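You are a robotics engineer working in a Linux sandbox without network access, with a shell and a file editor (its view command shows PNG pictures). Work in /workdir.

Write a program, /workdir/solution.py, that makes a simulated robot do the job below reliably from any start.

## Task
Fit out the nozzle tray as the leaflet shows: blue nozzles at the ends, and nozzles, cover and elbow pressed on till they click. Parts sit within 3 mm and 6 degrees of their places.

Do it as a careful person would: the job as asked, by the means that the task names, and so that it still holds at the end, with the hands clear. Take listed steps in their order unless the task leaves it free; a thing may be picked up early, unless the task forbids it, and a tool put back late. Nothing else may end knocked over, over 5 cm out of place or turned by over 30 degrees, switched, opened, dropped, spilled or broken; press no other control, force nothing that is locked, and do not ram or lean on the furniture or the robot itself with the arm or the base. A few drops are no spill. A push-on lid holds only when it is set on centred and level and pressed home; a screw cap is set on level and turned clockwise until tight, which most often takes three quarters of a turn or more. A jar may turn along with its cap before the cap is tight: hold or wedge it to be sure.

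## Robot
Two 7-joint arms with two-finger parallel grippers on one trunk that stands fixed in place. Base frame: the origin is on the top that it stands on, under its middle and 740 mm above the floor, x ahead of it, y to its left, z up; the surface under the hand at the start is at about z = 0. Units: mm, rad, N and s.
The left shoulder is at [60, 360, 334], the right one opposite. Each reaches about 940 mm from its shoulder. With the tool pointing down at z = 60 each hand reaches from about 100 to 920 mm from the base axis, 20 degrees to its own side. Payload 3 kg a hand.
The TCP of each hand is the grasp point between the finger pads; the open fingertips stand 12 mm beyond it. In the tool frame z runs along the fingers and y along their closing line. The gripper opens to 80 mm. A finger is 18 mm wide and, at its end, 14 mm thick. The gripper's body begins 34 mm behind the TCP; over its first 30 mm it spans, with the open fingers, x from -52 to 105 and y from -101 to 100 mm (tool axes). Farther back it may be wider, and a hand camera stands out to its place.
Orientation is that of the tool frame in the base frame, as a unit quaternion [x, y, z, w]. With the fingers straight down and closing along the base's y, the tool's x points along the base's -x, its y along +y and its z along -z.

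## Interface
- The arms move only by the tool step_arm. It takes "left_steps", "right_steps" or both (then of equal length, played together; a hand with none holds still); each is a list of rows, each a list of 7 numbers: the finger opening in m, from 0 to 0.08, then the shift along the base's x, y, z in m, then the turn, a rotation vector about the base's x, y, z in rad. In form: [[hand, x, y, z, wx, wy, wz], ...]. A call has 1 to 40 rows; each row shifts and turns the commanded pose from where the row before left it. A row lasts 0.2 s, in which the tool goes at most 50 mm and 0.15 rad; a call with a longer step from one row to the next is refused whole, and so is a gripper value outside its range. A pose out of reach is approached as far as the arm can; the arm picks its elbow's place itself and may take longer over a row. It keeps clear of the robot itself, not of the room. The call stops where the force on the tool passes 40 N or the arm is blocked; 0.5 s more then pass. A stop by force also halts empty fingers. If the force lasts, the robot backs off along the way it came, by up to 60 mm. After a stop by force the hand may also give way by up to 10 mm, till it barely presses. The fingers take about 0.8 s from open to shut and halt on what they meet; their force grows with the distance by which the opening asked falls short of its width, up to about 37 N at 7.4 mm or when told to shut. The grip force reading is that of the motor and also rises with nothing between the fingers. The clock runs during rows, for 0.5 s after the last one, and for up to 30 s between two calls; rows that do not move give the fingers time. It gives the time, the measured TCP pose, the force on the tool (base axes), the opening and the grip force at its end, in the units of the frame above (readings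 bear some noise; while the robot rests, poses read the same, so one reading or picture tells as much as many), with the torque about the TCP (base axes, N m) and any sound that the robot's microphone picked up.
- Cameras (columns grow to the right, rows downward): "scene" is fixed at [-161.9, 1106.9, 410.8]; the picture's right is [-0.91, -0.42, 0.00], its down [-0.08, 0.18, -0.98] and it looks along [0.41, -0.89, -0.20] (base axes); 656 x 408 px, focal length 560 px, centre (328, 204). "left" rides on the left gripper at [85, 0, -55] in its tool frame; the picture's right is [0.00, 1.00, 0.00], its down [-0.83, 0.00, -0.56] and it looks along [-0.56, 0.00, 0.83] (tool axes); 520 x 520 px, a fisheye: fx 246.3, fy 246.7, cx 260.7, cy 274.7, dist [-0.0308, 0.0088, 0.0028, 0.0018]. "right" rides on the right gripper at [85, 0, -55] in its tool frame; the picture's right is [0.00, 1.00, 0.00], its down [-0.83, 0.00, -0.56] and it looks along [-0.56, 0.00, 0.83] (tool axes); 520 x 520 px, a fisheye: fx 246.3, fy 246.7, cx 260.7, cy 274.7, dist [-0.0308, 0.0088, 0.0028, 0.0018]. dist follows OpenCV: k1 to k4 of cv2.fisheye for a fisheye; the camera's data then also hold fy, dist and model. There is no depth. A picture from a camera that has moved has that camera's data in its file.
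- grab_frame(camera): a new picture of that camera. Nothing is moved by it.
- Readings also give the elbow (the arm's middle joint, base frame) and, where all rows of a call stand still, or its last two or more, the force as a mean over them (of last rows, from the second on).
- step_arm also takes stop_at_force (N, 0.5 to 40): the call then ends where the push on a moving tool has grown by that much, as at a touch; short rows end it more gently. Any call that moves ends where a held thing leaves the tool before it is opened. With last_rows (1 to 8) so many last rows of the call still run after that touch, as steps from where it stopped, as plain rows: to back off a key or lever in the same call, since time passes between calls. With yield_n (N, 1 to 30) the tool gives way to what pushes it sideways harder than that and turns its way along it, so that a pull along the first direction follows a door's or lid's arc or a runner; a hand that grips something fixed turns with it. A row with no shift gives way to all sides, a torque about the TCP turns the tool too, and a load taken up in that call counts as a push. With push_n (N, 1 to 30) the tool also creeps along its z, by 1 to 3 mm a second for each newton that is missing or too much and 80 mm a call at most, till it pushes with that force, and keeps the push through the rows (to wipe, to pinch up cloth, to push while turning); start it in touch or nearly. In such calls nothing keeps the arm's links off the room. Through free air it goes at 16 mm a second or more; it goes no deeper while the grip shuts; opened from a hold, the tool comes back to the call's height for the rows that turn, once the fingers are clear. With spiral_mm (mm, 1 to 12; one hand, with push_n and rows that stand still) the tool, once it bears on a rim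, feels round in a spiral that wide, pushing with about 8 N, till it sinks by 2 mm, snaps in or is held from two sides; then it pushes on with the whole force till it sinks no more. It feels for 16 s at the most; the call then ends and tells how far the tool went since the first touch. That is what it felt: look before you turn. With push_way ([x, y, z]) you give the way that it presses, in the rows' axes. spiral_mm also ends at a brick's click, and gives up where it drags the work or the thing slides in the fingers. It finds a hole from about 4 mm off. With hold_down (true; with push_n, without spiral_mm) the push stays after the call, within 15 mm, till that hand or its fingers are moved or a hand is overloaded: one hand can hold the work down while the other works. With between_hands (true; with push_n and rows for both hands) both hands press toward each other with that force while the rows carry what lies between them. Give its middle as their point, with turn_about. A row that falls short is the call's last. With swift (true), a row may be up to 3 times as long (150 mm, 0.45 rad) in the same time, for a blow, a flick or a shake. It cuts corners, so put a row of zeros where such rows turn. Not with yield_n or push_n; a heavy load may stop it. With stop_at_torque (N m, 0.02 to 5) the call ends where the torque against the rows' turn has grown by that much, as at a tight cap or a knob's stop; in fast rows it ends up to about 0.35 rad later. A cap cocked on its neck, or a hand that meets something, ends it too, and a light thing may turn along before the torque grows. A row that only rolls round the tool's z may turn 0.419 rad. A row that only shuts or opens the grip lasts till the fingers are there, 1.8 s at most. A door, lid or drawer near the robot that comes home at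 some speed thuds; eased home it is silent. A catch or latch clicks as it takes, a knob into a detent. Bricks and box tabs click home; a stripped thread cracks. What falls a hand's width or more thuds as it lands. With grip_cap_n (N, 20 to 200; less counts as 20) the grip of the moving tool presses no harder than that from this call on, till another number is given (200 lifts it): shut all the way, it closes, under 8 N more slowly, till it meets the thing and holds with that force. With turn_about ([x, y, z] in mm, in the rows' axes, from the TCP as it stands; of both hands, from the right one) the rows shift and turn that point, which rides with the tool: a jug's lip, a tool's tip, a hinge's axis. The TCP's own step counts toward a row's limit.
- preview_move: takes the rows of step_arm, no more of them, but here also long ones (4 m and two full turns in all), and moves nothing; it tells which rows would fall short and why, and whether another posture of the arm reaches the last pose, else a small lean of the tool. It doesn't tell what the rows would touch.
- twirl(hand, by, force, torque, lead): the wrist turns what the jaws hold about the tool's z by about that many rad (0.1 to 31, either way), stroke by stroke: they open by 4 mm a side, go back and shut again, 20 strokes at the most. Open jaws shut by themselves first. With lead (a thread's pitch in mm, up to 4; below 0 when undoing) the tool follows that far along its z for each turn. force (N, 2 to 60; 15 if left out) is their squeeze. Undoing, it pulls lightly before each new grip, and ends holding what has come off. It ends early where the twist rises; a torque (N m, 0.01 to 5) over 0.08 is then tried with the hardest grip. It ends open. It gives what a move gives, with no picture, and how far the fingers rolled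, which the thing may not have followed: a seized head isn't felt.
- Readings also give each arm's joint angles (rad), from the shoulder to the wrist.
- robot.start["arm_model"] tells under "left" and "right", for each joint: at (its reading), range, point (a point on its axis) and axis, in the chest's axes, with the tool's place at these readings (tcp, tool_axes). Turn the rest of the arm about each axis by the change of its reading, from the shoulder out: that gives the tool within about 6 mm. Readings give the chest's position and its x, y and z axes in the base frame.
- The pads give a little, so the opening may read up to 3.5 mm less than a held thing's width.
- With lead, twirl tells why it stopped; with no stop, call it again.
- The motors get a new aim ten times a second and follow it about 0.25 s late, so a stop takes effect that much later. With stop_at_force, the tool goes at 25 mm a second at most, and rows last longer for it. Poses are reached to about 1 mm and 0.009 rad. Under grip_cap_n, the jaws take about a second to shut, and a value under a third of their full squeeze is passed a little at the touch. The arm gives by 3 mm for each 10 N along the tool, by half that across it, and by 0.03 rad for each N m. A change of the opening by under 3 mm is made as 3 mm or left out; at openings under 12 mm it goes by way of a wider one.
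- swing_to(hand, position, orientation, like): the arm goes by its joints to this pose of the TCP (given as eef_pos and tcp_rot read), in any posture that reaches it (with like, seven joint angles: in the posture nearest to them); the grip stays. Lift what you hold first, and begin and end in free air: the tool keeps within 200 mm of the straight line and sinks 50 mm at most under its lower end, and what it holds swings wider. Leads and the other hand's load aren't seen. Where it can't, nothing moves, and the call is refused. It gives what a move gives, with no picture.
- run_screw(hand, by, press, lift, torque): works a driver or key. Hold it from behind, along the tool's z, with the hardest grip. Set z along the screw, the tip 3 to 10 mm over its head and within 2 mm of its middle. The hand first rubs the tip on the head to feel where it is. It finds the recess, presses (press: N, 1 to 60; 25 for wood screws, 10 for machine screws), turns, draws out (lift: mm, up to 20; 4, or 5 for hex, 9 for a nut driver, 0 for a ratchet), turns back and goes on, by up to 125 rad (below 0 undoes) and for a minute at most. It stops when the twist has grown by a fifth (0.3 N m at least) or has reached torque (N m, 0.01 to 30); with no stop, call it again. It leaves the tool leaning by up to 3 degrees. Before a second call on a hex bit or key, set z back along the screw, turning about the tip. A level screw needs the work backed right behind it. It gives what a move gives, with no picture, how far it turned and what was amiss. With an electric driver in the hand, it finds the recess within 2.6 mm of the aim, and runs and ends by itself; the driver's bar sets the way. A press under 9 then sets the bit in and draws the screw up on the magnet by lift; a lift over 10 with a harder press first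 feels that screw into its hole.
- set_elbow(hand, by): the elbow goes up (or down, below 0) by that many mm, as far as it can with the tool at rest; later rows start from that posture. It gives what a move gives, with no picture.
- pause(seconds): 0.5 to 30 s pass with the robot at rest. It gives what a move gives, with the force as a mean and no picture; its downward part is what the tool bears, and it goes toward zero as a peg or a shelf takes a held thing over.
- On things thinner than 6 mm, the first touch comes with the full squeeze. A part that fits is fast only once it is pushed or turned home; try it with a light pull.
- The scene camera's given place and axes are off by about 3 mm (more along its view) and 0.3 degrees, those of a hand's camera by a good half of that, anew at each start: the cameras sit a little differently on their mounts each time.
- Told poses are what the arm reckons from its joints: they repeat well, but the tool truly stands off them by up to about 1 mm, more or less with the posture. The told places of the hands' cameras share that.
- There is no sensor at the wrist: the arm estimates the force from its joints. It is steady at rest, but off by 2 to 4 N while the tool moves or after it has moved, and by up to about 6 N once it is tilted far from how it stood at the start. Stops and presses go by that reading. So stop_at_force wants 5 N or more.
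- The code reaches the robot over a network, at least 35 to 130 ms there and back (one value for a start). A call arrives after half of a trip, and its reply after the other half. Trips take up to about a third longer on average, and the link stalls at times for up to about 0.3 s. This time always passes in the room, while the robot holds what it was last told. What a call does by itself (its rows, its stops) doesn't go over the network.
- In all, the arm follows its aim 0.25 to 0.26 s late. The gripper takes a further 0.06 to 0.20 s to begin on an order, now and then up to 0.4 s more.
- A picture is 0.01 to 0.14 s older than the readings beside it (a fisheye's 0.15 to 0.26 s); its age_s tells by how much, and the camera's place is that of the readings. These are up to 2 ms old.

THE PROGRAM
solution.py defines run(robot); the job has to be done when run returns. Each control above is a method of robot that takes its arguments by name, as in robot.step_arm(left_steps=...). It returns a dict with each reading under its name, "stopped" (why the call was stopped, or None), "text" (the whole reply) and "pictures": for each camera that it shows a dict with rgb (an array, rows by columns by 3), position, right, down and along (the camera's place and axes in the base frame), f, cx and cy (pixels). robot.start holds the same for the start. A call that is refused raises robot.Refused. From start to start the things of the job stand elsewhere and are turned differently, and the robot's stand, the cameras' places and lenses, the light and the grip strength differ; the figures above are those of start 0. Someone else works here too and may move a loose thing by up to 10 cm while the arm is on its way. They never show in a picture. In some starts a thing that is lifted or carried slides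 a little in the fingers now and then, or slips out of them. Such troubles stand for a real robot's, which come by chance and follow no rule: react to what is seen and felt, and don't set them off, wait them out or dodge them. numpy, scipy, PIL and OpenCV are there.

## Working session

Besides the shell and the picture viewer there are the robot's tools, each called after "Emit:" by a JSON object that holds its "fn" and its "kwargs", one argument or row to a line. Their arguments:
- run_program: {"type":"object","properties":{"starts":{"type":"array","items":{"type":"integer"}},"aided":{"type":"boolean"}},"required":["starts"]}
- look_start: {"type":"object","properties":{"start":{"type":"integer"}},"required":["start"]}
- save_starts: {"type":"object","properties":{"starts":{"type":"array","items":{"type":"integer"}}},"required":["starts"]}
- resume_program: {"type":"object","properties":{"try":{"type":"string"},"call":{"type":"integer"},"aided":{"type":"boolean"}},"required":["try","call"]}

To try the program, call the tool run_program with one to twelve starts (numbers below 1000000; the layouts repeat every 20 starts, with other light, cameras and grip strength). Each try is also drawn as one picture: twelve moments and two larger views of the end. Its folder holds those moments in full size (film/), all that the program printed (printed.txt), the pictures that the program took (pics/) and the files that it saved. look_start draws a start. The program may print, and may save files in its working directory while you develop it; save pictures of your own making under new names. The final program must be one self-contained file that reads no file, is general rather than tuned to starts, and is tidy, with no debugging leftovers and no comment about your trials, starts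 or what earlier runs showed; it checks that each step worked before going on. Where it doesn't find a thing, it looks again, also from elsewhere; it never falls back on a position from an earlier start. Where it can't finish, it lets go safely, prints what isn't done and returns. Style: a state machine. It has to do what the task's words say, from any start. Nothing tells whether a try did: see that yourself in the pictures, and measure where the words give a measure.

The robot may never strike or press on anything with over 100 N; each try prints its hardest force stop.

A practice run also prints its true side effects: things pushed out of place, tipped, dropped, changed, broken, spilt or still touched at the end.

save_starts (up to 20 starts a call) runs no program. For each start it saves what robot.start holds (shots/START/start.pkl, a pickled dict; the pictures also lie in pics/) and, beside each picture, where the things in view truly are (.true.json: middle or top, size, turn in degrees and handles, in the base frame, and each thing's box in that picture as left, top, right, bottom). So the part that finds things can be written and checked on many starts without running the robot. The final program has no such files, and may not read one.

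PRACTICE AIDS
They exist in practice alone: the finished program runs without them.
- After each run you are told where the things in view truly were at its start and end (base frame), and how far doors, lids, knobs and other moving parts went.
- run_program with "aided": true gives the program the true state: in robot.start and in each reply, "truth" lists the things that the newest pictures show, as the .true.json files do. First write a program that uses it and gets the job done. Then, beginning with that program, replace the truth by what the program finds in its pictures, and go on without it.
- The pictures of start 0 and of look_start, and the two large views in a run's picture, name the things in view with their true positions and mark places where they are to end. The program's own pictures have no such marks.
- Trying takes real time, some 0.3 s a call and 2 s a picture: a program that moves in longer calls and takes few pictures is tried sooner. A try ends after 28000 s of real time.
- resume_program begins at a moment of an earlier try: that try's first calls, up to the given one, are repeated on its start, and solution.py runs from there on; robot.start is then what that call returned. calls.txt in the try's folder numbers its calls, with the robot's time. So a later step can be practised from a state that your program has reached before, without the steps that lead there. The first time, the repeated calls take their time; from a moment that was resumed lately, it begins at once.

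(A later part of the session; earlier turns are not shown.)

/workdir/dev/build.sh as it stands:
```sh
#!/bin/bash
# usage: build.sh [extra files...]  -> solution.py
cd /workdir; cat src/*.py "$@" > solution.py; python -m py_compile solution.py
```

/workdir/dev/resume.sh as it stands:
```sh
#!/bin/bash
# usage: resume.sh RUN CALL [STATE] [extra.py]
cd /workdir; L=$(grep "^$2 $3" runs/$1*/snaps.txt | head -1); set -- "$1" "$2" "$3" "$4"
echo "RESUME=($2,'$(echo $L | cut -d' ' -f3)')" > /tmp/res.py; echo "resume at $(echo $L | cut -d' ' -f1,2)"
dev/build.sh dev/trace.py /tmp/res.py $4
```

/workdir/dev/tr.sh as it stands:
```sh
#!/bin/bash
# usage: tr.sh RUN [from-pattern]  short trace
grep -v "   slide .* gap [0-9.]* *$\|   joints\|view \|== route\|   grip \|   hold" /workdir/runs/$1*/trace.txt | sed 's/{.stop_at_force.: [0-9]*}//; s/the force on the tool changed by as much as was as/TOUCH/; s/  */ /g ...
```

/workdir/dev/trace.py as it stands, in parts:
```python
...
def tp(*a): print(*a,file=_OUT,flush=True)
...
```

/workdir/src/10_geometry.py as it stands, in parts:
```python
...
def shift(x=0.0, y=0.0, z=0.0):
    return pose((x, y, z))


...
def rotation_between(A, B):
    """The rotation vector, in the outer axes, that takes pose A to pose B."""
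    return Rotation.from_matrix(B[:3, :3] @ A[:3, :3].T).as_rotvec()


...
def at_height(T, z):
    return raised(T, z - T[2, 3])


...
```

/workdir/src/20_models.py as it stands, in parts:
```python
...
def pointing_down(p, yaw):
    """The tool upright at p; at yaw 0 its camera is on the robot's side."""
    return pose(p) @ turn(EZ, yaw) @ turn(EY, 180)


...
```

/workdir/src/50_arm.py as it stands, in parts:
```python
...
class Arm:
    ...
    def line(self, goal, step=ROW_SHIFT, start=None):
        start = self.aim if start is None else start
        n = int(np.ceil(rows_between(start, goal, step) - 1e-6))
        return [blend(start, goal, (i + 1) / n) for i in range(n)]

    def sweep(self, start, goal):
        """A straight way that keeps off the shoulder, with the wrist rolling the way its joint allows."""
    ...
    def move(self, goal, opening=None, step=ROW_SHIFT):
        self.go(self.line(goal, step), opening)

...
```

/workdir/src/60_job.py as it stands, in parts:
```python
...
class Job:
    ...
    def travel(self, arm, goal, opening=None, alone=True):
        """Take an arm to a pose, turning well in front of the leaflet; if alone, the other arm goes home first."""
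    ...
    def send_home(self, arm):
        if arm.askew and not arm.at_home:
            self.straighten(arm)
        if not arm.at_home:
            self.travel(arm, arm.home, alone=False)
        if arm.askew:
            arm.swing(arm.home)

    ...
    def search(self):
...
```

Emit:
{"fn": "run_program", "kwargs": {
  "starts": [28,22,27,36,47,49,57,58],
  "aided": true
}}

```text
start 28: the program ran to its end; ended at 854 s after 444 calls; force stops 0; side effects: none; picture: runs/044_start28/film.png
truly, at the start (base frame, mm): tray liner middle [440.0, 80.0, 30.0], turned -90.0 degrees; splash cone middle [383.0, -116.0, 23.0], turned 125.0 degrees; white drip nozzle middle [386.0, 304.0, 8.0], turned -48.0 degrees; white drip nozzle middle [381.0, 115.0, 20.0], turned 117.0 degrees; blue drip nozzle middle [340.0, 156.0, 28.0], turned -90.0 degrees; white drip nozzle middle [340.0, 68.0, 28.0], turned -90.0 degrees; white drip nozzle middle [340.0, -20.0, 28.0], turned -90.0 degrees; blue drip nozzle middle [380.0, 45.0, 20.0], turned -135.0 degrees; tray cover middle [440.0, -300.0, 25.0], turned -90.0 degrees; feed elbow middle [368.0, -325.0, 20.0], turned -82.0 degrees; tray leaflet middle [625.0, -105.0, 133.0], turned -89.0 degrees; tray kit board middle [335.0, -110.0, 16.0], turned -90.0 degrees; nozzle tray middle [250.0, -110.0, 35.0], turned -90.0 degrees
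truly, at the end (base frame, mm): tray cover middle [251.0, -110.0, 65.0], turned -90.0 degrees; feed elbow middle [251.0, -120.0, 83.0], turned -90.0 degrees
blue nozzle: the fingers closed to 0.0 mm, not on 8 mm
blue nozzle: the right arm was halted: stopped in row 12 (right hand): the held thing left the tool; the commanded pose is now the measured one
blue nozzle: it is not under the hand
blue nozzle: it is not where it was seen
The tray is fitted out.

start 22: the program ran to its end; ended at 727 s after 403 calls; force stops 0; side effects: none; picture: runs/044_start22/film.png
truly, at the start (base frame, mm): tray liner middle [440.0, 80.0, 30.0], turned -90.0 degrees; splash cone middle [328.0, -245.0, 23.0], turned 41.0 degrees; white drip nozzle middle [310.0, 205.0, 20.0], turned -131.0 degrees; white drip nozzle middle [340.0, 112.0, 28.0], turned -90.0 degrees; blue drip nozzle middle [340.0, 156.0, 28.0], turned -90.0 degrees; white drip nozzle middle [379.0, 16.0, 20.0], turned -117.0 degrees; white drip nozzle middle [338.0, -94.0, 20.0], turned -26.0 degrees; blue drip nozzle middle [375.0, -34.0, 20.0], turned 82.0 degrees; tray cover middle [440.0, -300.0, 25.0], turned -90.0 degrees; feed elbow middle [335.0, -350.0, 31.0], turned -90.0 degrees; tray leaflet middle [618.0, -85.0, 133.0], turned -91.0 degrees; tray kit board middle [335.0, -110.0, 16.0], turned -90.0 degrees
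truly, at the end (base frame, mm): tray cover middle [251.0, -111.0, 65.0], turned -90.0 degrees; feed elbow middle [251.0, -121.0, 83.0], turned -90.0 degrees
The tray is fitted out.

start 27: the program ran to its end; ended at 124 s after 43 calls; force stops 0; side effects: none; picture: runs/044_start27/film.png
truly, at the start (base frame, mm): tray liner middle [440.0, 80.0, 30.0], turned -90.0 degrees; splash cone middle [381.0, -78.0, 23.0], turned 85.0 degrees; white drip nozzle middle [270.0, 377.0, 8.0], turned -42.0 degrees; white drip nozzle middle [310.0, 133.0, 20.0], turned 96.0 degrees; blue drip nozzle middle [385.0, 168.0, 20.0], turned 31.0 degrees; white drip nozzle middle [386.0, 40.0, 20.0], turned 169.0 degrees; white drip nozzle middle [364.0, -22.0, 20.0], turned 7.0 degrees; blue drip nozzle middle [364.0, 10.0, 20.0], turned 147.0 degrees; tray cover middle [464.0, -300.0, 25.0], turned -94.0 degrees; feed elbow middle [326.0, -376.0, 20.0], turned 81.0 degrees; tray leaflet middle [626.0, -123.0, 133.0], turned -89.0 degrees; tray kit board middle [335.0, -110.0, 16.0], turned -90.0 degrees; nozzle tray middle [250.0, -110.0, 35.0], turned -90.0 degrees
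truly, at the end (base frame, mm): tray liner middle [250.0, -110.0, 40.0], turned 90.0 degrees; splash cone middle [381.0, -78.0, 23.0], turned 85.0 degrees; white drip nozzle middle [270.0, 377.0, 8.0], turned -42.0 degrees; white drip nozzle middle [310.0, 133.0, 20.0], turned 96.0 degrees; blue drip nozzle middle [385.0, 168.0, 20.0], turned 31.0 degrees; white drip nozzle middle [386.0, 40.0, 20.0], turned 169.0 degrees; white drip nozzle middle [364.0, -22.0, 20.0], turned 7.0 degrees; blue drip nozzle middle [364.0, 10.0, 20.0], turned 147.0 degrees; tray cover middle [464.0, -300.0, 25.0], turned -94.0 degrees; feed elbow middle [326.0, -376.0, 20.0], turned 81.0 degrees
white nozzle: the right arm was halted: out of reach
white nozzle: the right arm was halted: out of reach
white nozzle: the right arm was halted: out of reach
white nozzle: the right arm was halted: out of reach
white nozzle: the right arm was halted: out of reach
At the end: the right arm was halted: out of reach
Not done: white nozzle, white nozzle, white nozzle, white nozzle, blue nozzle, blue nozzle, cone, cover, elbow

start 36: the program ran to its end; ended at 1047 s after 472 calls; force stops 0; side effects: none; picture: runs/044_start36/film.png
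truly, at the start (base frame, mm): tray liner middle [440.0, -20.0, 30.0], turned -90.0 degrees; splash cone middle [330.0, -410.0, 23.0], turned 2.0 degrees; white drip nozzle middle [340.0, 154.0, 20.0], turned 175.0 degrees; white drip nozzle middle [315.0, 60.0, 20.0], turned 49.0 degrees; blue drip nozzle middle [369.0, 97.0, 20.0], turned -11.0 degrees; white drip nozzle middle [377.0, -31.0, 20.0], turned -128.0 degrees; white drip nozzle middle [381.0, -107.0, 20.0], turned 130.0 degrees; blue drip nozzle middle [340.0, -76.0, 28.0], turned -90.0 degrees; tray cover middle [440.0, -400.0, 25.0], turned -90.0 degrees; feed elbow middle [348.0, -489.0, 20.0], turned 142.0 degrees; tray leaflet middle [626.0, -249.0, 133.0], turned -90.0 degrees; tray kit board middle [335.0, -210.0, 16.0], turned -90.0 degrees; nozzle tray middle [250.0, -210.0, 35.0], turned -90.0 degrees
truly, at the end (base frame, mm): tray cover middle [251.0, -211.0, 65.0], turned 90.0 degrees; feed elbow middle [251.0, -221.0, 83.0], turned -90.0 degrees
The tray is fitted out.

start 47: the program ran to its end; ended at 125 s after 43 calls; force stops 0; side effects: none; picture: runs/044_start47/film.png
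truly, at the start (base frame, mm): tray liner middle [440.0, 80.0, 30.0], turned -90.0 degrees; splash cone middle [381.0, -78.0, 23.0], turned 85.0 degrees; white drip nozzle middle [270.0, 377.0, 8.0], turned -42.0 degrees; white drip nozzle middle [310.0, 133.0, 20.0], turned 96.0 degrees; blue drip nozzle middle [385.0, 168.0, 20.0], turned 31.0 degrees; white drip nozzle middle [386.0, 40.0, 20.0], turned 169.0 degrees; white drip nozzle middle [364.0, -22.0, 20.0], turned 7.0 degrees; blue drip nozzle middle [364.0, 10.0, 20.0], turned 147.0 degrees; tray cover middle [464.0, -300.0, 25.0], turned -94.0 degrees; feed elbow middle [326.0, -376.0, 20.0], turned 81.0 degrees; tray leaflet middle [626.0, -123.0, 133.0], turned -89.0 degrees; tray kit board middle [335.0, -110.0, 16.0], turned -90.0 degrees
truly, at the end (base frame, mm): tray liner middle [250.0, -110.0, 40.0], turned 90.0 degrees; splash cone middle [381.0, -78.0, 23.0], turned 85.0 degrees; white drip nozzle middle [270.0, 377.0, 8.0], turned -42.0 degrees; white drip nozzle middle [310.0, 133.0, 20.0], turned 96.0 degrees; blue drip nozzle middle [385.0, 168.0, 20.0], turned 31.0 degrees; white drip nozzle middle [386.0, 40.0, 20.0], turned 169.0 degrees; white drip nozzle middle [364.0, -22.0, 20.0], turned 7.0 degrees; blue drip nozzle middle [364.0, 10.0, 20.0], turned 147.0 degrees; tray cover middle [464.0, -300.0, 25.0], turned -94.0 degrees; feed elbow middle [326.0, -376.0, 20.0], turned 81.0 degrees
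white nozzle: the right arm was halted: out of reach
white nozzle: the right arm was halted: out of reach
white nozzle: the right arm was halted: out of reach
white nozzle: the right arm was halted: out of reach
white nozzle: the right arm was halted: out of reach
At the end: the right arm was halted: out of reach
Not done: white nozzle, white nozzle, white nozzle, white nozzle, blue nozzle, blue nozzle, cone, cover, elbow

start 49: the program ran to its end; ended at 836 s after 424 calls; force stops 0; side effects: none; picture: runs/044_start49/film.png
truly, at the start (base frame, mm): tray liner middle [440.0, 180.0, 30.0], turned -90.0 degrees; splash cone middle [381.0, -1.0, 23.0], turned 32.0 degrees; white drip nozzle middle [363.0, 277.0, 20.0], turned 152.0 degrees; white drip nozzle middle [340.0, 212.0, 28.0], turned -90.0 degrees; blue drip nozzle middle [370.0, 243.0, 20.0], turned -44.0 degrees; white drip nozzle middle [340.0, 168.0, 28.0], turned -90.0 degrees; white drip nozzle middle [373.0, 92.0, 20.0], turned -81.0 degrees; blue drip nozzle middle [340.0, 124.0, 28.0], turned -90.0 degrees; tray cover middle [440.0, -200.0, 25.0], turned -90.0 degrees; feed elbow middle [365.0, -262.0, 20.0], turned -124.0 degrees; tray leaflet middle [621.0, -19.0, 133.0], turned -92.0 degrees; tray kit board middle [335.0, -10.0, 16.0], turned -90.0 degrees; nozzle tray middle [250.0, -10.0, 35.0], turned -90.0 degrees
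truly, at the end (base frame, mm): tray cover middle [251.0, -9.0, 65.0], turned 90.0 degrees; feed elbow middle [251.0, -19.0, 83.0], turned -90.0 degrees
white nozzle: the right arm was halted: stopped in row 3 (right hand): the held thing left the tool; the commanded pose is now the measured one
The tray is fitted out.

start 57: the program ran to its end; ended at 846 s after 438 calls; force stops 0; side effects: none; picture: runs/044_start57/film.png
truly, at the start (base frame, mm): tray liner middle [440.0, 80.0, 30.0], turned -90.0 degrees; splash cone middle [345.0, -78.0, 23.0], turned 168.0 degrees; white drip nozzle middle [358.0, 252.0, 20.0], turned -140.0 degrees; white drip nozzle middle [340.0, 112.0, 28.0], turned -90.0 degrees; blue drip nozzle middle [382.0, 182.0, 20.0], turned 98.0 degrees; white drip nozzle middle [372.0, 43.0, 20.0], turned 104.0 degrees; white drip nozzle middle [381.0, -7.0, 20.0], turned -95.0 degrees; blue drip nozzle middle [340.0, 24.0, 28.0], turned -90.0 degrees; tray cover middle [440.0, -300.0, 25.0], turned -90.0 degrees; feed elbow middle [322.0, -405.0, 20.0], turned 169.0 degrees; tray leaflet middle [616.0, -80.0, 133.0], turned -90.0 degrees
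truly, at the end (base frame, mm): tray cover middle [251.0, -111.0, 65.0], turned -90.0 degrees; feed elbow middle [251.0, -121.0, 83.0], turned -90.0 degrees
The tray is fitted out.

start 58: the program ran to its end; ended at 1067 s after 473 calls; force stops 0; side effects: none; picture: runs/044_start58/film.png
truly, at the start (base frame, mm): tray liner middle [440.0, 80.0, 30.0], turned -90.0 degrees; splash cone middle [350.0, -269.0, 23.0], turned -24.0 degrees; white drip nozzle middle [360.0, 235.0, 20.0], turned 45.0 degrees; white drip nozzle middle [311.0, 101.0, 20.0], turned 95.0 degrees; blue drip nozzle middle [383.0, 177.0, 20.0], turned 119.0 degrees; white drip nozzle middle [391.0, 72.0, 20.0], turned 69.0 degrees; white drip nozzle middle [389.0, 10.0, 20.0], turned 53.0 degrees; blue drip nozzle middle [340.0, 24.0, 28.0], turned -90.0 degrees; tray cover middle [417.0, -243.0, 25.0], turned 91.0 degrees; feed elbow middle [336.0, -373.0, 20.0], turned 25.0 degrees; tray leaflet middle [620.0, -34.0, 133.0], turned -91.0 degrees; tray kit board middle [335.0, -110.0, 16.0], turned -90.0 degrees; nozzle tray middle [250.0, -110.0, 35.0], turned -90.0 degrees
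truly, at the end (base frame, mm): tray cover middle [251.0, -111.0, 65.0], turned 90.0 degrees; feed elbow middle [419.0, 50.0, 20.0], turned -105.0 degrees
white nozzle: the right arm was halted: stopped in row 6 (right hand): the held thing left the tool; the commanded pose is now the measured one
elbow: the left arm was halted: stopped in row 4 (left hand): the held thing left the tool; the commanded pose is now the measured one
elbow: the left arm was halted: out of reach
elbow: the right arm was halted: stopped in row 9 (right hand): the held thing left the tool; the commanded pose is now the measured one
Not done: elbow
```

```bash
cd /workdir; echo "### 27"; grep -v "view\|fit " runs/044_start27/trace.txt | awk '/\[white/{p=1} p' | head -24 | cut -c1-170; echo "### 58";  grep -v "view\|fit \|joints\|hold\|push\|grip [lr].* gap" runs/044_start58/trace.txt | awk '/\[elbow/{p=1} p' | cut -c1-170 | head -90
```

```text
### 27
== choose [white nozzle] t=71.1 call=29
   part [271.9 377.8   7.7] up=False sc=0.77 grip right cost 1.2 w8.0 o20 at [261.6 366.1  13.8] yaw 49 lean 0 room 3.8 cpu 11.5
== inspect [white nozzle] t=71.1 call=29
   joints left [330. 600. 300.] yaw -0 lean 0 [-1.1 -0.6  0.4  2.7  0.3  1.  -0.9]
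   joints right [277. 292. 137.] yaw 52 lean 0 [ 0.8  0.7  0.6  1.6 -0.5  0.9  0.6]
   slide right  at [276.9 292.4 136.9] goal [271.9 377.8 105. ] F [-0.6, 0.5, -0.7] gap 50.0  out of reach 
   !! Trouble the right arm was halted: out of reach
== recover [white nozzle] t=96.7 call=31
   grip right  at [275.9 292.7 136.9] goal [276.9 292.4 136.9] F [-0.3, 0.5, -0.5] gap 54.1   
   joints right [277. 293. 182.] yaw 52 lean 0 [ 0.7  0.7  0.6  1.6 -0.5  1.   0.6]
== choose [white nozzle] t=100.3 call=33
   part [271.9 377.8   7.7] up=False sc=0.77 grip right cost 1.2 w8.0 o20 at [261.6 366.1  13.8] yaw 49 lean 0 room 3.8 cpu 11.1
== inspect [white nozzle] t=100.3 call=33
   joints right [331. 366. 105.] yaw -11 lean 0 [ 0.8  1.2  0.9  1.  -0.9  1.2  1.7]
   part [270.8 378.7   7.6] up=False sc=0.89 grip right cost 2.3 w8.0 o20 at [260.5 367.   13.3] yaw 49 lean 0 room 3.3 cpu 1.4
== approach [white nozzle] t=114.7 call=35
   joints right [318. 367. 122.] yaw -0 lean 0 [ 0.6  1.4  1.3  1.1 -1.3  1.4  1.6]
   slide right  at [317.8 366.9 121.8] goal [260.5 367.   55.3] F [0.9, 1.5, -1.0] gap 20.1  out of reach 
   !! Trouble the right arm was halted: out of reach
== recover [white nozzle] t=117.9 call=36
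   grip right  at [317.4 366.9 121.6] goal [317.8 366.9 121.8] F [0.6, 1.4, -1.2] gap 25.2   
   joints right [317. 367. 124.] yaw -0 lean 0 [ 0.6  1.4  1.3  1.1 -1.3  1.4  1.6]
   slide right  at [317.5 366.9 123.8] goal [317.7 366.7 166.8] F [0.0, 1.2, -1.3] gap 25.2  out of reach 
   !! Trouble the right arm was halted: out of reach
### 58
== choose [elbow] t=912.2 call=415
   part [ 335.6 -376.4   20.2] up=False sc=0.79 grip left cost 10.6 M w43.5 o56 at [ 339.5 -375.7   30.1] yaw -90 lean 15 room 4.8 cpu 1.2
== inspect [elbow] t=912.2 call=415
   part [ 335.8 -377.5   20.2] up=False sc=0.82 grip left cost 10.4 M w48.4 o60 at [ 337.8 -372.2   29.5] yaw -110 lean 15 room 4.3 cpu 2.1
== approach [elbow] t=916.3 call=417
== pick [elbow] t=922.4 call=419
   feel left {'stop_at_force': 8} at [ 338.3 -370.9   29.1] goal [ 337.6 -370.6   29.1] F [-1.1, -1.0, 1.2] gap 60.1   
   slide left  at [ 337.6 -371.2   58.7] goal [ 337.6 -370.6   59.1] F [-0.3, 0.5, -0.8] gap 21.1  the held thing left the tool; the commanded pose i 
   !! Trouble the left arm was halted: stopped in row 4 (left hand): the held thing left the tool; the commanded pose is now the measured one
== recover [elbow] t=930.2 call=423
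== search [elbow] t=933.1 call=425
== choose [elbow] t=941.1 call=428
   part [ 325.3 -378.1   21. ] up=False sc=0.82 grip left cost 9.7 M w48.4 o60 at [ 327.4 -375.8   27.7] yaw -130 lean 15 room 3.8 cpu 0.8
== inspect [elbow] t=941.1 call=428
   slide left  at [ 267.7 -354.9  124. ] goal [ 266.3 -367.7  105. ] F [0.5, 0.7, 0.6] gap 49.7  out of reach 
   !! Trouble the left arm was halted: out of reach
== recover [elbow] t=957.2 call=430
== choose [elbow] t=959.9 call=432
   part [ 325.3 -378.1   21. ] up=False sc=0.82 grip left cost 9.7 M w48.4 o60 at [ 327.4 -375.8   27.7] yaw -130 lean 15 room 3.8 cpu 0.9
== inspect [elbow] t=959.9 call=432
   part [ 326.3 -377.8   20.2] up=False sc=0.83 grip left cost 11.2 M w48.5 o60 at [ 331.6 -371.7   29.6] yaw -130 lean 15 room 4.3 cpu 1.9
== approach [elbow] t=962.6 call=434
== pick [elbow] t=968.6 call=436
   feel left {'stop_at_force': 8} at [ 332.1 -370.6   29.9] goal [ 332.2 -370.6   29.4] F [-0.1, 0.8, 1.5] gap 60.7   
== route [elbow] t=976.0 call=440
== lay_down [elbow] t=976.0 call=440
   feel left {'stop_at_force': 8} at [409.   54.5  30.8] goal [409.3  54.2  30.3] F [-0.8, -0.2, 0.4] gap 46.1   
== choose [elbow] t=985.1 call=444
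   part [420.2  49.8  21.5] up=False sc=1.00 grip right cost 1.6 w12.0 o24 at [397.7  52.7  27.1] yaw -22 lean 0 room 4.0 cpu 0.7
== inspect [elbow] t=985.1 call=444
   swing left [-2.7  1.1  2.1  2.6 -0.9  1.4  0. ] -> [-0.7 -0.5 -0.   2.7 -0.   1.  -0.7] err [-0.1 -0.2 -0.3]
   part [412.3  43.9  19.3] up=False sc=0.76 grip right cost 3.9 w12.0 o24 at [390.1  48.5  28.4] yaw -26 lean 0 room 4.0 cpu 6.0
== approach [elbow] t=999.5 call=448
== pick [elbow] t=1007.5 call=450
   feel right {'stop_at_force': 8} at [389.8  49.   28.6] goal [389.9  48.3  28.2] F [-0.7, -0.7, 0.9] gap 24.1   
== route [elbow] t=1014.4 call=454
== hand_over [elbow] t=1014.4 call=454
   slide right  at [399.5  -1.3 128.2] goal [410. -60. 135.] F [0.2, 0.1, 3.9] gap 0.0 thud the held thing left the tool; the commanded pose i 
   !! Trouble the right arm was halted: stopped in row 9 (right hand): the held thing left the tool; the commanded pose is now the measured one
== recover [elbow] t=1016.7 call=455
== search [elbow] t=1020.0 call=457
== choose [elbow] t=1021.6 call=459
   part [433.4  -9.3  21.2] up=False sc=0.78 grip right cost 7.8 M w38.4 o50 at [433.4 -13.7  25.5] yaw -0 lean 0 room 3.5 cpu 1.2
== inspect [elbow] t=1021.6 call=459
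   part [432.9  -9.3  20.9] up=False sc=0.75 grip left cost 8.5 M w39.7 o52 at [432.1 -11.5  25.4] yaw -20 lean 0 room 3.4 cpu 6.9
== approach [elbow] t=1032.0 call=461
== pick [elbow] t=1047.2 call=464
   feel left {'stop_at_force': 8} at [432.4 -11.3  25.4] goal [432.1 -10.8  25.6] F [-0.1, -0.1, 0.0] gap 51.2   
== route [elbow] t=1054.6 call=468
== lay_down [elbow] t=1054.6 call=468
   feel left {'stop_at_force': 8} at [424.1  53.7  25.5] goal [423.8  53.9  24.7] F [0.3, -0.5, 2.3] gap 37.7   
== finish [elbow] t=1062.5 call=472
END 1066.5 ['elbow']
```

```bash
cd /workdir; dev/tr.sh 044_start28 | grep -v "push \|fit find_" | awk '/\[blue/{p=1} p' | grep -B8 -A8 '!!' | cut -c1-170 | head -70; for r in 22 28 36 49 57 58; do echo -n "$r wring: "; grep -c "== wring" runs/044_start$r/trace.txt; grep "fit check" runs/044_start$r/trace.txt | sed 's/.*check //; s/sup//; s/ at .*ERR//; s/  */ /g; s/yaw.*//' | tr '\n' ';'; echo; done
```

```text
== inspect [blue nozzle] t=386.1 call=200
 fit best_fit drip sup 0.78 at [341.2 154. 42.4] d [0. -0.5 -0.6] ERR [1.3 -1.9 11.4] tilt 177.6/0 yaw -180.0/-90.0
 fit best_fit drip sup 0.79 at [341.5 154.6 24.5] d [0.4 -0.1 -0.5] ERR [1.5 -1.5 -0.5] tilt 2.3/0 yaw -0.0/-90.0
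 part [341.3 154.1 38.9] up=False sc=0.80 grip right cost 12.3 w8.0 o20 at [341.7 154.9 60.2] yaw 59 lean 15 room 5.5 cpu 17.4
== approach [blue nozzle] t=399.5 call=203
 fit approach drip sup 0.67 at [340.5 154. 42.3] d [0.3 -0. -0.2] ERR [0.6 -1.9 11.3] tilt 177.7/0 yaw 179.9/-90.0
== pick [blue nozzle] t=419.5 call=205
 feel right at [340.9 154.7 60.5] goal [341. 154.9 60.1] F [2.0, 0.6, 0.5] gap 19.7 
 !! Trouble the fingers closed to 0.0 mm, not on 8 mm
== recover [blue nozzle] t=425.0 call=208
== choose [blue nozzle] t=427.7 call=210
 part [380. 44.2 19.2] up=False sc=0.87 grip right cost 8.4 M w32.3 o44 at [380.1 44.5 28.2] yaw 160 lean 0 room 6.1 cpu 18.2
== inspect [blue nozzle] t=427.7 call=210
 fit best_fit drip sup 0.61 at [336. 163.1 32.8] d [0. -0.6 -0.2] ERR [-2.5 4.5 4.8] tilt 89.9/0 yaw 29.0/-90.0
 fit best_fit drip sup 0.92 at [340.9 154.1 24.6] d [-0.3 0.3 -0.4] ERR [0.9 -2. -0.4] tilt 0.8/0 yaw 0.0/-90.0
 fit best_fit drip sup 0.68 at [344.6 148. 32.8] d [-0.2 0.1 -0.2] ERR [3.1 -5.4 4.7] tilt 92.1/0 yaw -150.3/-90.0
 fit best_fit drip sup 0.71 at [340.9 153.7 42.6] d [-0.3 0.4 -0.4] ERR [1. -2.3 11.6] tilt 179.7/0 yaw -179.9/-90.0
--
 fit best_fit drip sup 0.17 at [528.2 70. 7.6] d [-1.6 0. -0.4] ERR [110.9 36.1 -12.4] tilt 90.0/90 yaw 14.3/62.0
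 part [418.4 28.9 19.1] up=False sc=0.79 grip right cost 2.3 w8.0 o20 at [404.6 36.2 27.5] yaw -28 lean 0 room 3.8 cpu 1.9
== approach [blue nozzle] t=529.1 call=256
 fit approach drip sup 0.90 at [416. 30.1 19. ] d [0.8 -0.4 -0.1] ERR [0.7 -2.3 -1. ] tilt 90.4/90 yaw 62.4/62.0
== pick [blue nozzle] t=533.0 call=258
 feel right at [405.2 35.9 27.9] goal [405.5 35.6 27.5] F [1.7, -0.5, 1.5] gap 20.2 
== hand_over [blue nozzle] t=539.9 call=262
 slide right at [408.2 -24.5 131.4] goal [410. -60. 135.] F [1.2, 1.3, 0.9] gap 0.0 the held thing left the tool; the commanded pose i 
 !! Trouble the right arm was halted: stopped in row 12 (right hand): the held thing left the tool; the commanded pose is now the measured one
== recover [blue nozzle] t=542.6 call=263
== search [blue nozzle] t=545.5 call=265
 fit best_fit cover sup 0.59 at [441.9 -261.5 20.5] d [-0.7 0.7 -1.5] ERR [1.9 38.5 -2. ] tilt 0.3/0 yaw 90.5/-90.0
 fit best_fit cone sup 0.41 at [383.9 -114.4 32.2] d [0.1 0.1 -0.1] ERR [0.9 -2.9 -0.8] tilt 156.0/0 yaw 90.0/125.0
 fit best_fit cone sup 0.41 at [382. -126.5 25.9] d [-0.5 -2. -0.1] ERR [1.4 0.2 2.7] tilt 91.2/0 yaw 167.2/125.0
 fit best_fit cone sup 0.25 at [383.6 -109.2 25.9] d [-0.3 -0.4 -0.1] ERR [1. -4.2 3. ] tilt 89.9/0 yaw 2.4/125.0
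 fit best_fit cone sup 0.90 at [384. -118.4 11.7] d [0.1 -0.2 -0.3] ERR [1. -2.2 -0.3] tilt 0.8/0 yaw 0.1/125.0
 fit best_fit drip sup 0.38 at [440.5 25.8 30. ] d [0.1 -0.1 -0. ] ERR [-2.5 -6.2 7. ] tilt 179.4/90 yaw 179.9/-29.0
--
 fit best_fit drip sup 0.23 at [537.2 -148.4 8.3] d [0.6 -0.9 0.3] ERR [94.1 -177.4 -11.7] tilt 89.8/90 yaw -177.8/-29.0
 fit best_fit drip sup 0.21 at [535.7 -146.7 8.2] d [2. 0.1 0.2] ERR [94. -175.9 -11.8] tilt 90.1/90 yaw 154.4/-29.0
 fit best_fit drip sup 0.30 at [529.3 44.5 8. ] d [-0. -1.9 -0. ] ERR [87. 9.6 -12. ] tilt 90.1/90 yaw 12.8/-29.0
 fit best_fit drip sup 0.27 at [529.2 34.1 8. ] d [-0.1 1.5 -0. ] ERR [86.8 5. -12. ] tilt 90.1/90 yaw 169.1/-29.0
 fit best_fit drip sup 0.22 at [533.4 33.6 8.2] d [2.1 -0.1 0.2] ERR [90. 4.5 -11.8] tilt 89.8/90 yaw -172.5/-29.0
 part [443.4 30.3 19.6] up=False sc=0.82 grip right cost 4.6 w8.0 o20 at [450.8 44. 25.3] yaw -118 lean 0 room 3.3 cpu 2.4
== approach [blue nozzle] t=558.5 call=269
 fit approach drip sup 0.00 at [448.3 33.5 19.5] d [0.2 0. -0. ] ERR [79.9 6.8 -0.4] tilt 89.0/90 yaw -28.1/-1.0
 !! Trouble it is not under the hand
== recover [blue nozzle] t=563.0 call=271
== choose [blue nozzle] t=565.9 call=273
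 part [443.4 30.3 19.6] up=False sc=0.82 grip right cost 3.6 w8.0 o20 at [450.8 44. 25.3] yaw -118 lean 0 room 3.3 cpu 0.9
== inspect [blue nozzle] t=565.9 call=273
 fit best_fit cone sup 0.31 at [404.1 -102.2 26.1] d [0.7 -0.4 0.1] ERR [10.8 17.6 3.4] tilt 88.2/0 yaw -110.0/125.0
 fit best_fit drip sup 0.96 at [367.2 19.9 20.1] d [1.1 0. 0.1] ERR [0.2 -1.1 0.1] tilt 90.8/90 yaw 179.7/-1.0
 fit best_fit drip sup 0.38 at [538.5 -187.2 8.5] d [1.7 -0.9 0.5] ERR [171.4 -208.2 -11.5] tilt 89.6/90 yaw -178.1/-1.0
 fit best_fit drip sup 0.23 at [534.6 -143.6 8.3] d [-2.3 -1.8 0.3] ERR [168.2 -170.5 -11.7] tilt 90.0/90 yaw 11.5/-1.0
--
 fit best_fit drip sup 0.21 at [534.4 -134.4 8.1] d [-2.4 -1.3 0.1] ERR [168.1 -161.3 -11.9] tilt 90.1/90 yaw 11.6/-1.0
 fit best_fit drip sup 0.19 at [534.7 -147.9 8.1] d [-1.1 -0.7 0.1] ERR [168.1 -168.9 -11.9] tilt 89.6/90 yaw 173.0/-1.0
 fit best_fit drip sup 0.22 at [536. -145.7 8.3] d [2.1 -0.4 0.3] ERR [170.3 -167. -11.7] tilt 90.1/90 yaw 154.9/-1.0
 fit best_fit drip sup 0.16 at [535. -138.9 18.5] d [0.1 -1.7 0.5] ERR [168. -162.9 -4.5] tilt 179.8/90 yaw -180.0/-1.0
 fit best_fit drip sup 0.34 at [528.7 49.1 8. ] d [0.6 -0.6 0. ] ERR [162.4 22.2 -12. ] tilt 90.0/90 yaw 12.6/-1.0
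 fit best_fit drip sup 0.27 at [529.3 32.8 8. ] d [-0.4 -0.7 -0. ] ERR [162.7 11.8 -12. ] tilt 89.9/90 yaw 171.7/-1.0
 fit best_fit drip sup 0.42 at [532.7 41.5 8.2] d [1.4 0.5 0.2] ERR [165.5 14.5 -11.8] tilt 89.6/90 yaw -2.7/-1.0
 fit inspect drip sup 0.00 at [445.1 33.6 19.5] d [-0. 0.1 -0. ] ERR [76.7 6.9 -0.4] tilt 88.9/90 yaw -28.3/-1.0
 !! Trouble it is not where it was seen
== recover [blue nozzle] t=568.8 call=275
== choose [blue nozzle] t=573.1 call=277
 part [367.2 23.4 20.1] up=False sc=0.91 grip right cost 7.7 M w30.2 o42 at [367.2 22.9 25.9] yaw -180 lean 0 room 3.9 cpu 1.0
== inspect [blue nozzle] t=573.1 call=277
 fit best_fit cone sup 0.36 at [384.6 -116.7 31.9] d [1.2 2.1 -0.4] ERR [2.6 3.6 -1.2] tilt 156.1/0 yaw -103.8/125.0
 fit best_fit cone sup 0.26 at [385.6 -117. 31.8] d [0.3 1.8 -0.5] ERR [1.1 3.2 -1.2] tilt 155.8/0 yaw -72.3/125.0
 fit best_fit cone sup 0.29 at [383.1 -114.8 31.7] d [0.6 3.1 -0.6] ERR [3. 4.3 -1.4] tilt 157.1/0 yaw -134.2/125.0
22 wring: 1
liner 0.96 [-1.3 0.2 0.6] tilt 0.7/0 ;drip 0.76 [-0.4 -0.9 0.3] tilt 0.3/0 ;drip 0.80 [-0.9 0.9 -0.5] tilt 0.5/1 ;drip 0.76 [-1. 0.3 -1.1] tilt 0.5/2 ;drip 0.80 [-0.6 0.9 -0.3] tilt 0.3/1 ;drip 0.76 [-1.3 -1.9 0.9] tilt 0.1/0 ;drip 0.85 [-0.8 0.5 -0.1] tilt 0.5/2 ;cone 0.83 [-1.2 0.4 0.7] tilt 0.9/0 ;cover 0.89 [-1.7 0.9 -1.6] tilt 0.4/0 ;elbow 0.81 [-1.2 0.2 -1. ] tilt 0.5/0 ;
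28 wring: 1
liner 0.94 [-0.8 -0.4 -0.4] tilt 0.3/0 ;drip 0.73 [ 0.1 -1.9 -0.6] tilt 0.6/1 ;drip 0.77 [ 0.3 -2.1 0.1] tilt 0.4/1 ;drip 0.79 [-0.5 -0.1 -0.4] tilt 0.7/0 ;drip 0.85 [-1.5 0.7 -0.7] tilt 0.2/1 ;drip 0.80 [-0.8 -0.6 -0.7] tilt 0.5/1 ;drip 0.87 [-0.7 0.6 -0.6] tilt 0.4/3 ;cone 0.84 [-0.1 -0.1 0.7] tilt 0.8/0 ;cover 0.85 [-1.7 -0.4 -1.9] tilt 0.7/0 ;elbow 0.84 [-0.9 -1.4 -1.7] tilt 1.1/0 ;
36 wring: 2
liner 0.95 [-1.3 0.2 0.2] tilt 0.1/0 ;drip 0.70 [-0.9 0.2 -0.5] tilt 0.3/1 ;drip 0.70 [-1.5 0.3 -0.6] tilt 0.2/0 ;drip 0.74 [-1. 0.5 -0.2] tilt 0.2/1 ;drip 0.72 [-1.7 0.3 -0.7] tilt 0.4/1 ;drip 0.70 [-1.4 0.5 -0.7] tilt 0.2/2 ;drip 0.61 [-0.8 -0.2 -0.8] tilt 0.6/1 ;cone 0.86 [-1.2 0.7 0.2] tilt 0.5/0 ;cover 0.92 [-1.6 1. -2. ] tilt 0.9/0 ;elbow 0.80 [-0.9 -0.2 -0.6] tilt 0.7/0 ;
49 wring: 3
liner 0.96 [-0.9 1. -0.4] tilt 0.2/0 ;drip 0.79 [-1.1 -0.5 -0.5] tilt 0.4/2 ;drip 0.67 [-0.4 -0.7 -0. ] tilt 0.2/0 ;drip 0.68 [ 0. -1.1 0.2] tilt 0.3/1 ;drip 0.85 [-0.3 0.2 -0.4] tilt 0.1/1 ;drip 0.63 [-0.5 -0.9 -0. ] tilt 0.6/0 ;drip 0.79 [-0.9 0.8 -0.2] tilt 0.7/1 ;cone 0.92 [-1.1 -0.9 1.1] tilt 0.2/0 ;cover 0.84 [-0.7 -0.7 -1.3] tilt 0.3/0 ;elbow 0.81 [-1.3 -0.7 0.3] tilt 0.3/0 ;
57 wring: 2
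liner 0.94 [-1.3 -0.4 -0.1] tilt 0.3/0 ;drip 0.77 [-0.8 -0.1 -0.3] tilt 0.2/0 ;drip 0.68 [-1.1 -0.3 -0.2] tilt 0.3/2 ;drip 0.70 [-0.8 -0.3 0. ] tilt 0.5/2 ;drip 0.74 [-0.9 -0.6 -0.4] tilt 0.4/2 ;drip 0.64 [-0.6 0.1 -0.6] tilt 0.2/2 ;drip 0.83 [-0.2 -0.1 -0. ] tilt 0.5/2 ;cone 0.84 [-0.7 0.3 1.1] tilt 0.3/1 ;cover 0.86 [-1.8 0.5 -1.3] tilt 0.6/0 ;elbow 0.82 [-1.5 -0.6 -0.7] tilt 0.4/0 ;
58 wring: 2
liner 0.95 [ 1. 0.5 -0.3] tilt 0.1/0 ;drip 0.82 [ 0.9 1.7 -0.2] tilt 0.6/1 ;drip 0.85 [ 0.6 0.3 -0. ] tilt 0.4/0 ;drip 0.85 [ 1.4 1.2 -0.7] tilt 0.2/0 ;drip 0.66 [ 0.4 0.3 -0.4] tilt 0.4/3 ;drip 0.70 [-0. 1.1 -0.9] tilt 0.4/1 ;drip 0.82 [0.4 1.1 0.5] tilt 0.3/3 ;cone 0.83 [1.4 0.3 1. ] tilt 1.0/0 ;cover 0.88 [ 0.8 1.8 -1.6] tilt 0.3/0 ;
```

```bash
cd /workdir; cat > /tmp/x1.py <<'EOF'
def _snap(*a): pass
def rows_of(arm,path):
    poses=[arm.aim]+path
    return np.array([[0.05,*(B[:3,3]-A[:3,3])/1000,*rotation_between(A,B)] for A,B in zip(poses,poses[1:])]).tolist()
def experiment(j):
    R=j.right; L=j.left
    j.travel(R,pointing_down((380,150,122),20),50)
    for home in (pointing_down((330,600,300),0),pointing_down((220,704,300),0),pointing_down((220,704,300),60),pointing_down((60,740,350),60)):
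        L.home=home; j.send_home(L); tp('HOME',home[:3,3],L.readings['left_joint angles'],L.readings['left_elbow'])
        for p,yaw in (((272,378,105),49),((260,367,14),49),((260,367,14),0),((260,367,14),90),((260,367,160),49),((317,367,170),0),((240,360,14),45)):
            r=j.robot.preview_move(right_steps=rows_of(R,R.sweep(R.aim,pointing_down((p[0],p[1],max(122,p[2])),yaw))+R.line(pointing_down(p,yaw),start=pointing_down((p[0],p[1],max(122,p[2])),yaw))))
            tp('PV',p,yaw,r['text'][:330].replace('\n',' | '), list(r)[:8] if p[2]==105 else '')
EOF
dev/resume.sh 044_start27 29 inspect /tmp/x1.py
```

```text
resume at 29 inspect
```

Emit:
{"fn": "resume_program", "kwargs": {
  "try": "044_start27",
  "call": 29
}}

```text
start 27: the program ran to its end; ended at 91 s after 33 calls; force stops 0; side effects: none; picture: runs/045_start27/film.png
truly, at the start (base frame, mm): tray liner middle [440.0, 80.0, 30.0], turned -90.0 degrees; splash cone middle [381.0, -78.0, 23.0], turned 85.0 degrees; white drip nozzle middle [270.0, 377.0, 8.0], turned -42.0 degrees; white drip nozzle middle [310.0, 133.0, 20.0], turned 96.0 degrees; blue drip nozzle middle [385.0, 168.0, 20.0], turned 31.0 degrees; white drip nozzle middle [386.0, 40.0, 20.0], turned 169.0 degrees; white drip nozzle middle [364.0, -22.0, 20.0], turned 7.0 degrees; blue drip nozzle middle [364.0, 10.0, 20.0], turned 147.0 degrees; tray cover middle [464.0, -300.0, 25.0], turned -94.0 degrees; feed elbow middle [326.0, -376.0, 20.0], turned 81.0 degrees; tray leaflet middle [626.0, -123.0, 133.0], turned -89.0 degrees; tray kit board middle [335.0, -110.0, 16.0], turned -90.0 degrees; nozzle tray middle [250.0, -110.0, 35.0], turned -90.0 degrees
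truly, at the end (base frame, mm): tray liner middle [250.0, -110.0, 40.0], turned 90.0 degrees; splash cone middle [381.0, -78.0, 23.0], turned 85.0 degrees; white drip nozzle middle [270.0, 377.0, 8.0], turned -42.0 degrees; white drip nozzle middle [310.0, 133.0, 20.0], turned 96.0 degrees; blue drip nozzle middle [385.0, 168.0, 20.0], turned 31.0 degrees; white drip nozzle middle [386.0, 40.0, 20.0], turned 169.0 degrees; white drip nozzle middle [364.0, -22.0, 20.0], turned 7.0 degrees; blue drip nozzle middle [364.0, 10.0, 20.0], turned 147.0 degrees; tray cover middle [464.0, -300.0, 25.0], turned -94.0 degrees; feed elbow middle [326.0, -376.0, 20.0], turned 81.0 degrees; tray kit board middle [335.0, -110.0, 16.0], turned -90.0 degrees; nozzle tray middle [250.0, -110.0, 35.0], turned -90.0 degrees; tray leaflet middle [626.0, -123.0, 133.0], turned -89.0 degrees
```

```bash
cd /workdir; R=$(ls -d runs/* | tail -1); echo $R; grep "PV\|HOME" $R/trace.txt | cut -c1-330
```

```text
runs/045_start27
HOME [330. 600. 300.] [-1.127, -0.586, 0.389, 2.69, 0.25, 1.016, -0.929] [40.9, 246.1, 638.9]
PV (272, 378, 105) 49 right hand would fall short: row 6 (row 6: the arm would meet the other arm; short by 42.0 mm and 0.07 rad; no clear posture reaches the last pose from here; it does with the tool turned by [0.262, 0.017, 0.0] rad about the base axes) ['stopped', 'text', 'right hand would fall short', 'pictures']
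PV (260, 367, 14) 49 right hand would fall short: row 6 (row 6: the arm would meet the other arm; short by 41.0 mm and 0.07 rad; another posture of the arm reaches the last pose) 
PV (260, 367, 14) 0 right hand would fall short: row 6 (row 6: the arm would meet the other arm; short by 41.0 mm and 0.07 rad; no clear posture reaches the last pose from here; it does with the tool turned by [0.192, 0.192, 0.0] rad about the base axes) 
PV (260, 367, 14) 90 right hand would fall short: row 9, 10 (row 9: the arm would meet the other arm; short by 13.0 mm and 0.052 rad; no clear posture reaches the last pose from here; it does with the tool turned by [0.192, 0.192, 0.0] rad about the base axes) 
PV (260, 367, 160) 49 right hand would fall short: row 6 (row 6: the arm would meet the other arm; short by 42.0 mm and 0.07 rad; no clear posture reaches the last pose from here; it does with the tool turned by [0.349, 0.401, 0.0] rad about the base axes) 
PV (317, 367, 170) 0 right hand would fall short: row 6 (row 6: the arm would meet the other arm; short by 10.0 mm and 0.017 rad; no clear posture reaches the last pose from here; it does with the tool turned by [0.192, 0.192, 0.0] rad about the base axes) 
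PV (240, 360, 14) 45 right hand would fall short: row 6 (row 6: the arm would meet the other arm; short by 42.0 mm and 0.07 rad; another posture of the arm reaches the last pose) 
HOME [220. 704. 300.] [-1.306, -0.49, 0.164, 2.644, 0.094, 0.983, -1.21] [53.1, 282.1, 650.9]
PV (272, 378, 105) 49 right hand would fall short: row 6 (row 6: the arm would meet the other arm; short by 42.0 mm and 0.07 rad; no clear posture reaches the last pose from here; it does with the tool turned by [0.262, 0.017, 0.0] rad about the base axes) ['stopped', 'text', 'right hand would fall short', 'pictures']
PV (260, 367, 14) 49 right hand would fall short: row 6 (row 6: the arm would meet the other arm; short by 31.0 mm and 0.052 rad; another posture of the arm reaches the last pose) 
PV (260, 367, 14) 0 right hand would fall short: row 6 (row 6: the arm would meet the other arm; short by 31.0 mm and 0.052 rad; no clear posture reaches the last pose from here; it does with the tool turned by [0.192, 0.192, 0.0] rad about the base axes) 
PV (260, 367, 14) 90 right hand would fall short: row 9, 10 (row 9: the arm would meet the other arm; short by 13.0 mm and 0.052 rad; no clear posture reaches the last pose from here; it does with the tool turned by [0.192, 0.192, 0.0] rad about the base axes) 
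PV (260, 367, 160) 49 right hand would fall short: row 6 (row 6: the arm would meet the other arm; short by 42.0 mm and 0.07 rad; no clear posture reaches the last pose from here; it does with the tool turned by [0.349, 0.401, 0.0] rad about the base axes) 
PV (317, 367, 170) 0 right hand would fall short: row 6 (row 6: the arm would meet the other arm; short by 10.0 mm and 0.017 rad; no clear posture reaches the last pose from here; it does with the tool turned by [0.192, 0.192, 0.0] rad about the base axes) 
PV (240, 360, 14) 45 right hand would fall short: row 6 (row 6: the arm would meet the other arm; short by 42.0 mm and 0.07 rad; another posture of the arm reaches the last pose) 
HOME [220. 704. 300.] [-1.51, -0.511, 0.363, 2.635, 0.206, 1.004, -0.253] [83.8, 271.1, 647.0]
PV (272, 378, 105) 49 right hand would fall short: row 6 (row 6: the arm would meet the other arm; short by 32.0 mm and 0.052 rad; no clear posture reaches the last pose from here; it does with the tool turned by [0.262, 0.017, 0.0] rad about the base axes) ['stopped', 'text', 'right hand would fall short', 'pictures']
PV (260, 367, 14) 49 right hand would fall short: row 6 (row 6: the arm would meet the other arm; short by 31.0 mm and 0.052 rad; another posture of the arm reaches the last pose) 
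PV (260, 367, 14) 0 right hand would fall short: row 6 (row 6: the arm would meet the other arm; short by 31.0 mm and 0.052 rad; no clear posture reaches the last pose from here; it does with the tool turned by [0.192, 0.192, 0.0] rad about the base axes) 
PV (260, 367, 14) 90 right hand would fall short: row 10 (row 10: the arm would meet the other arm; short by 25.0 mm and 0.122 rad; no clear posture reaches the last pose from here; it does with the tool turned by [0.192, 0.192, 0.0] rad about the base axes) 
PV (260, 367, 160) 49 right hand would fall short: row 6 (row 6: the arm would meet the other arm; short by 32.0 mm and 0.052 rad; no clear posture reaches the last pose from here; it does with the tool turned by [0.349, 0.401, 0.0] rad about the base axes) 
PV (317, 367, 170) 0 every row is in reach 
PV (240, 360, 14) 45 right hand would fall short: row 6 (row 6: the arm would meet the other arm; short by 32.0 mm and 0.052 rad; another posture of the arm reaches the last pose) 
HOME [ 60. 740. 350.] [-1.688, -0.539, 0.105, 2.553, 0.061, 1.122, -0.578] [78.8, 269.9, 647.0]
PV (272, 378, 105) 49 right hand would fall short: row 6 (row 6: the arm would meet the other arm; short by 21.0 mm and 0.035 rad; no clear posture reaches the last pose from here; it does with the tool turned by [0.262, 0.017, 0.0] rad about the base axes) ['stopped', 'text', 'right hand would fall short', 'pictures']
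PV (260, 367, 14) 49 right hand would fall short: row 6 (row 6: the arm would meet the other arm; short by 21.0 mm and 0.035 rad; another posture of the arm reaches the last pose) 
PV (260, 367, 14) 0 right hand would fall short: row 6, 8, 9 (row 6: the arm would meet the other arm; short by 21.0 mm and 0.035 rad; no clear posture reaches the last pose from here; it does with the tool turned by [0.192, 0.192, 0.0] rad about the base axes) 
PV (260, 367, 14) 90 right hand would fall short: row 10 (row 10: the arm would meet the other arm; short by 25.0 mm and 0.122 rad; no clear posture reaches the last pose from here; it does with the tool turned by [0.192, 0.192, 0.0] rad about the base axes) 
PV (260, 367, 160) 49 right hand would fall short: row 6 (row 6: the arm would meet the other arm; short by 21.0 mm and 0.035 rad; no clear posture reaches the last pose from here; it does with the tool turned by [0.349, 0.401, 0.0] rad about the base axes) 
PV (317, 367, 170) 0 every row is in reach 
PV (240, 360, 14) 45 right hand would fall short: row 6 (row 6: the arm would meet the other arm; short by 32.0 mm and 0.052 rad; another posture of the arm reaches the last pose) 
```

```bash
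cd /workdir; cat > /tmp/x1.py <<'EOF'
import re
def _snap(*a): pass
def rows_of(arm,path):
    poses=[arm.aim]+path
    return np.array([[0.05,*(B[:3,3]-A[:3,3])/1000,*rotation_between(A,B)] for A,B in zip(poses,poses[1:])]).tolist()
def experiment(j):
    for A,B in ((j.right,j.left),(j.left,j.right)):
        s=B.sign; old=B.home
        j.travel(A,pointing_down((380,s*150,122),s*30),50)
        for az,r,z in ((42,361,300),(20,400,520),(0,380,640),(90,380,350)):
            B.home=pointing_down((60+r*np.cos(np.radians(az)),s*(360+r*np.sin(np.radians(az))),z),s*az*(az>50))
            try:
                if az<42: B.move(at_height(B.aim,z))
                j.send_home(B)
            except Trouble as e: tp('HOME fail',e); continue
            tp('HOME',B.side,az,np.round(B.readings[B.side+'_joint angles'],1))
            for z,yaw in ((20,30),(122,30),(122,120),(122,-45)):
                out=[]
                for y in (220,290,360):
                    st=pointing_down((360,s*y,z),s*yaw); hi=at_height(st,122)
                    pre=A.sweep(A.aim,hi)+A.line(st,start=hi); path=pre+[shift(-10*i)@st for i in range(1,19)]
                    t=j.robot.preview_move(**{A.side+'_steps':rows_of(A,path)})['text']; m=re.search(r'short: row (\d+)',t)
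                    out.append(360-10*(int(m.group(1))-len(pre)-1) if m else 180)
                tp('PV',A.side,'z',z,'yaw',yaw,'min x at y=220,290,360:',out)
        B.home=old; j.send_home(B)
EOF
dev/resume.sh 044_start27 29 inspect /tmp/x1.py
```

```text
resume at 29 inspect
```

Emit:
{"fn": "resume_program", "kwargs": {
  "try": "044_start27",
  "call": 29
}}

```text
start 27: the program ran to its end; ended at 127 s after 112 calls; force stops 0; side effects: none; picture: runs/046_start27/film.png
truly, at the start (base frame, mm): tray liner middle [440.0, 80.0, 30.0], turned -90.0 degrees; splash cone middle [381.0, -78.0, 23.0], turned 85.0 degrees; white drip nozzle middle [270.0, 377.0, 8.0], turned -42.0 degrees; white drip nozzle middle [310.0, 133.0, 20.0], turned 96.0 degrees; blue drip nozzle middle [385.0, 168.0, 20.0], turned 31.0 degrees; white drip nozzle middle [386.0, 40.0, 20.0], turned 169.0 degrees; white drip nozzle middle [364.0, -22.0, 20.0], turned 7.0 degrees; blue drip nozzle middle [364.0, 10.0, 20.0], turned 147.0 degrees; tray cover middle [464.0, -300.0, 25.0], turned -94.0 degrees; feed elbow middle [326.0, -376.0, 20.0], turned 81.0 degrees; tray leaflet middle [626.0, -123.0, 133.0], turned -89.0 degrees; tray kit board middle [335.0, -110.0, 16.0], turned -90.0 degrees; nozzle tray middle [250.0, -110.0, 35.0], turned -90.0 degrees
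truly, at the end (base frame, mm): tray liner middle [250.0, -110.0, 40.0], turned 90.0 degrees; splash cone middle [381.0, -78.0, 23.0], turned 85.0 degrees; white drip nozzle middle [310.0, 133.0, 20.0], turned 96.0 degrees; blue drip nozzle middle [385.0, 168.0, 20.0], turned 31.0 degrees; white drip nozzle middle [386.0, 40.0, 20.0], turned 169.0 degrees; white drip nozzle middle [364.0, -22.0, 20.0], turned 7.0 degrees; blue drip nozzle middle [364.0, 10.0, 20.0], turned 147.0 degrees; tray cover middle [464.0, -300.0, 25.0], turned -94.0 degrees; feed elbow middle [326.0, -376.0, 20.0], turned 81.0 degrees; tray kit board middle [335.0, -110.0, 16.0], turned -90.0 degrees; nozzle tray middle [250.0, -110.0, 35.0], turned -90.0 degrees; tray leaflet middle [626.0, -123.0, 133.0], turned -89.0 degrees
```

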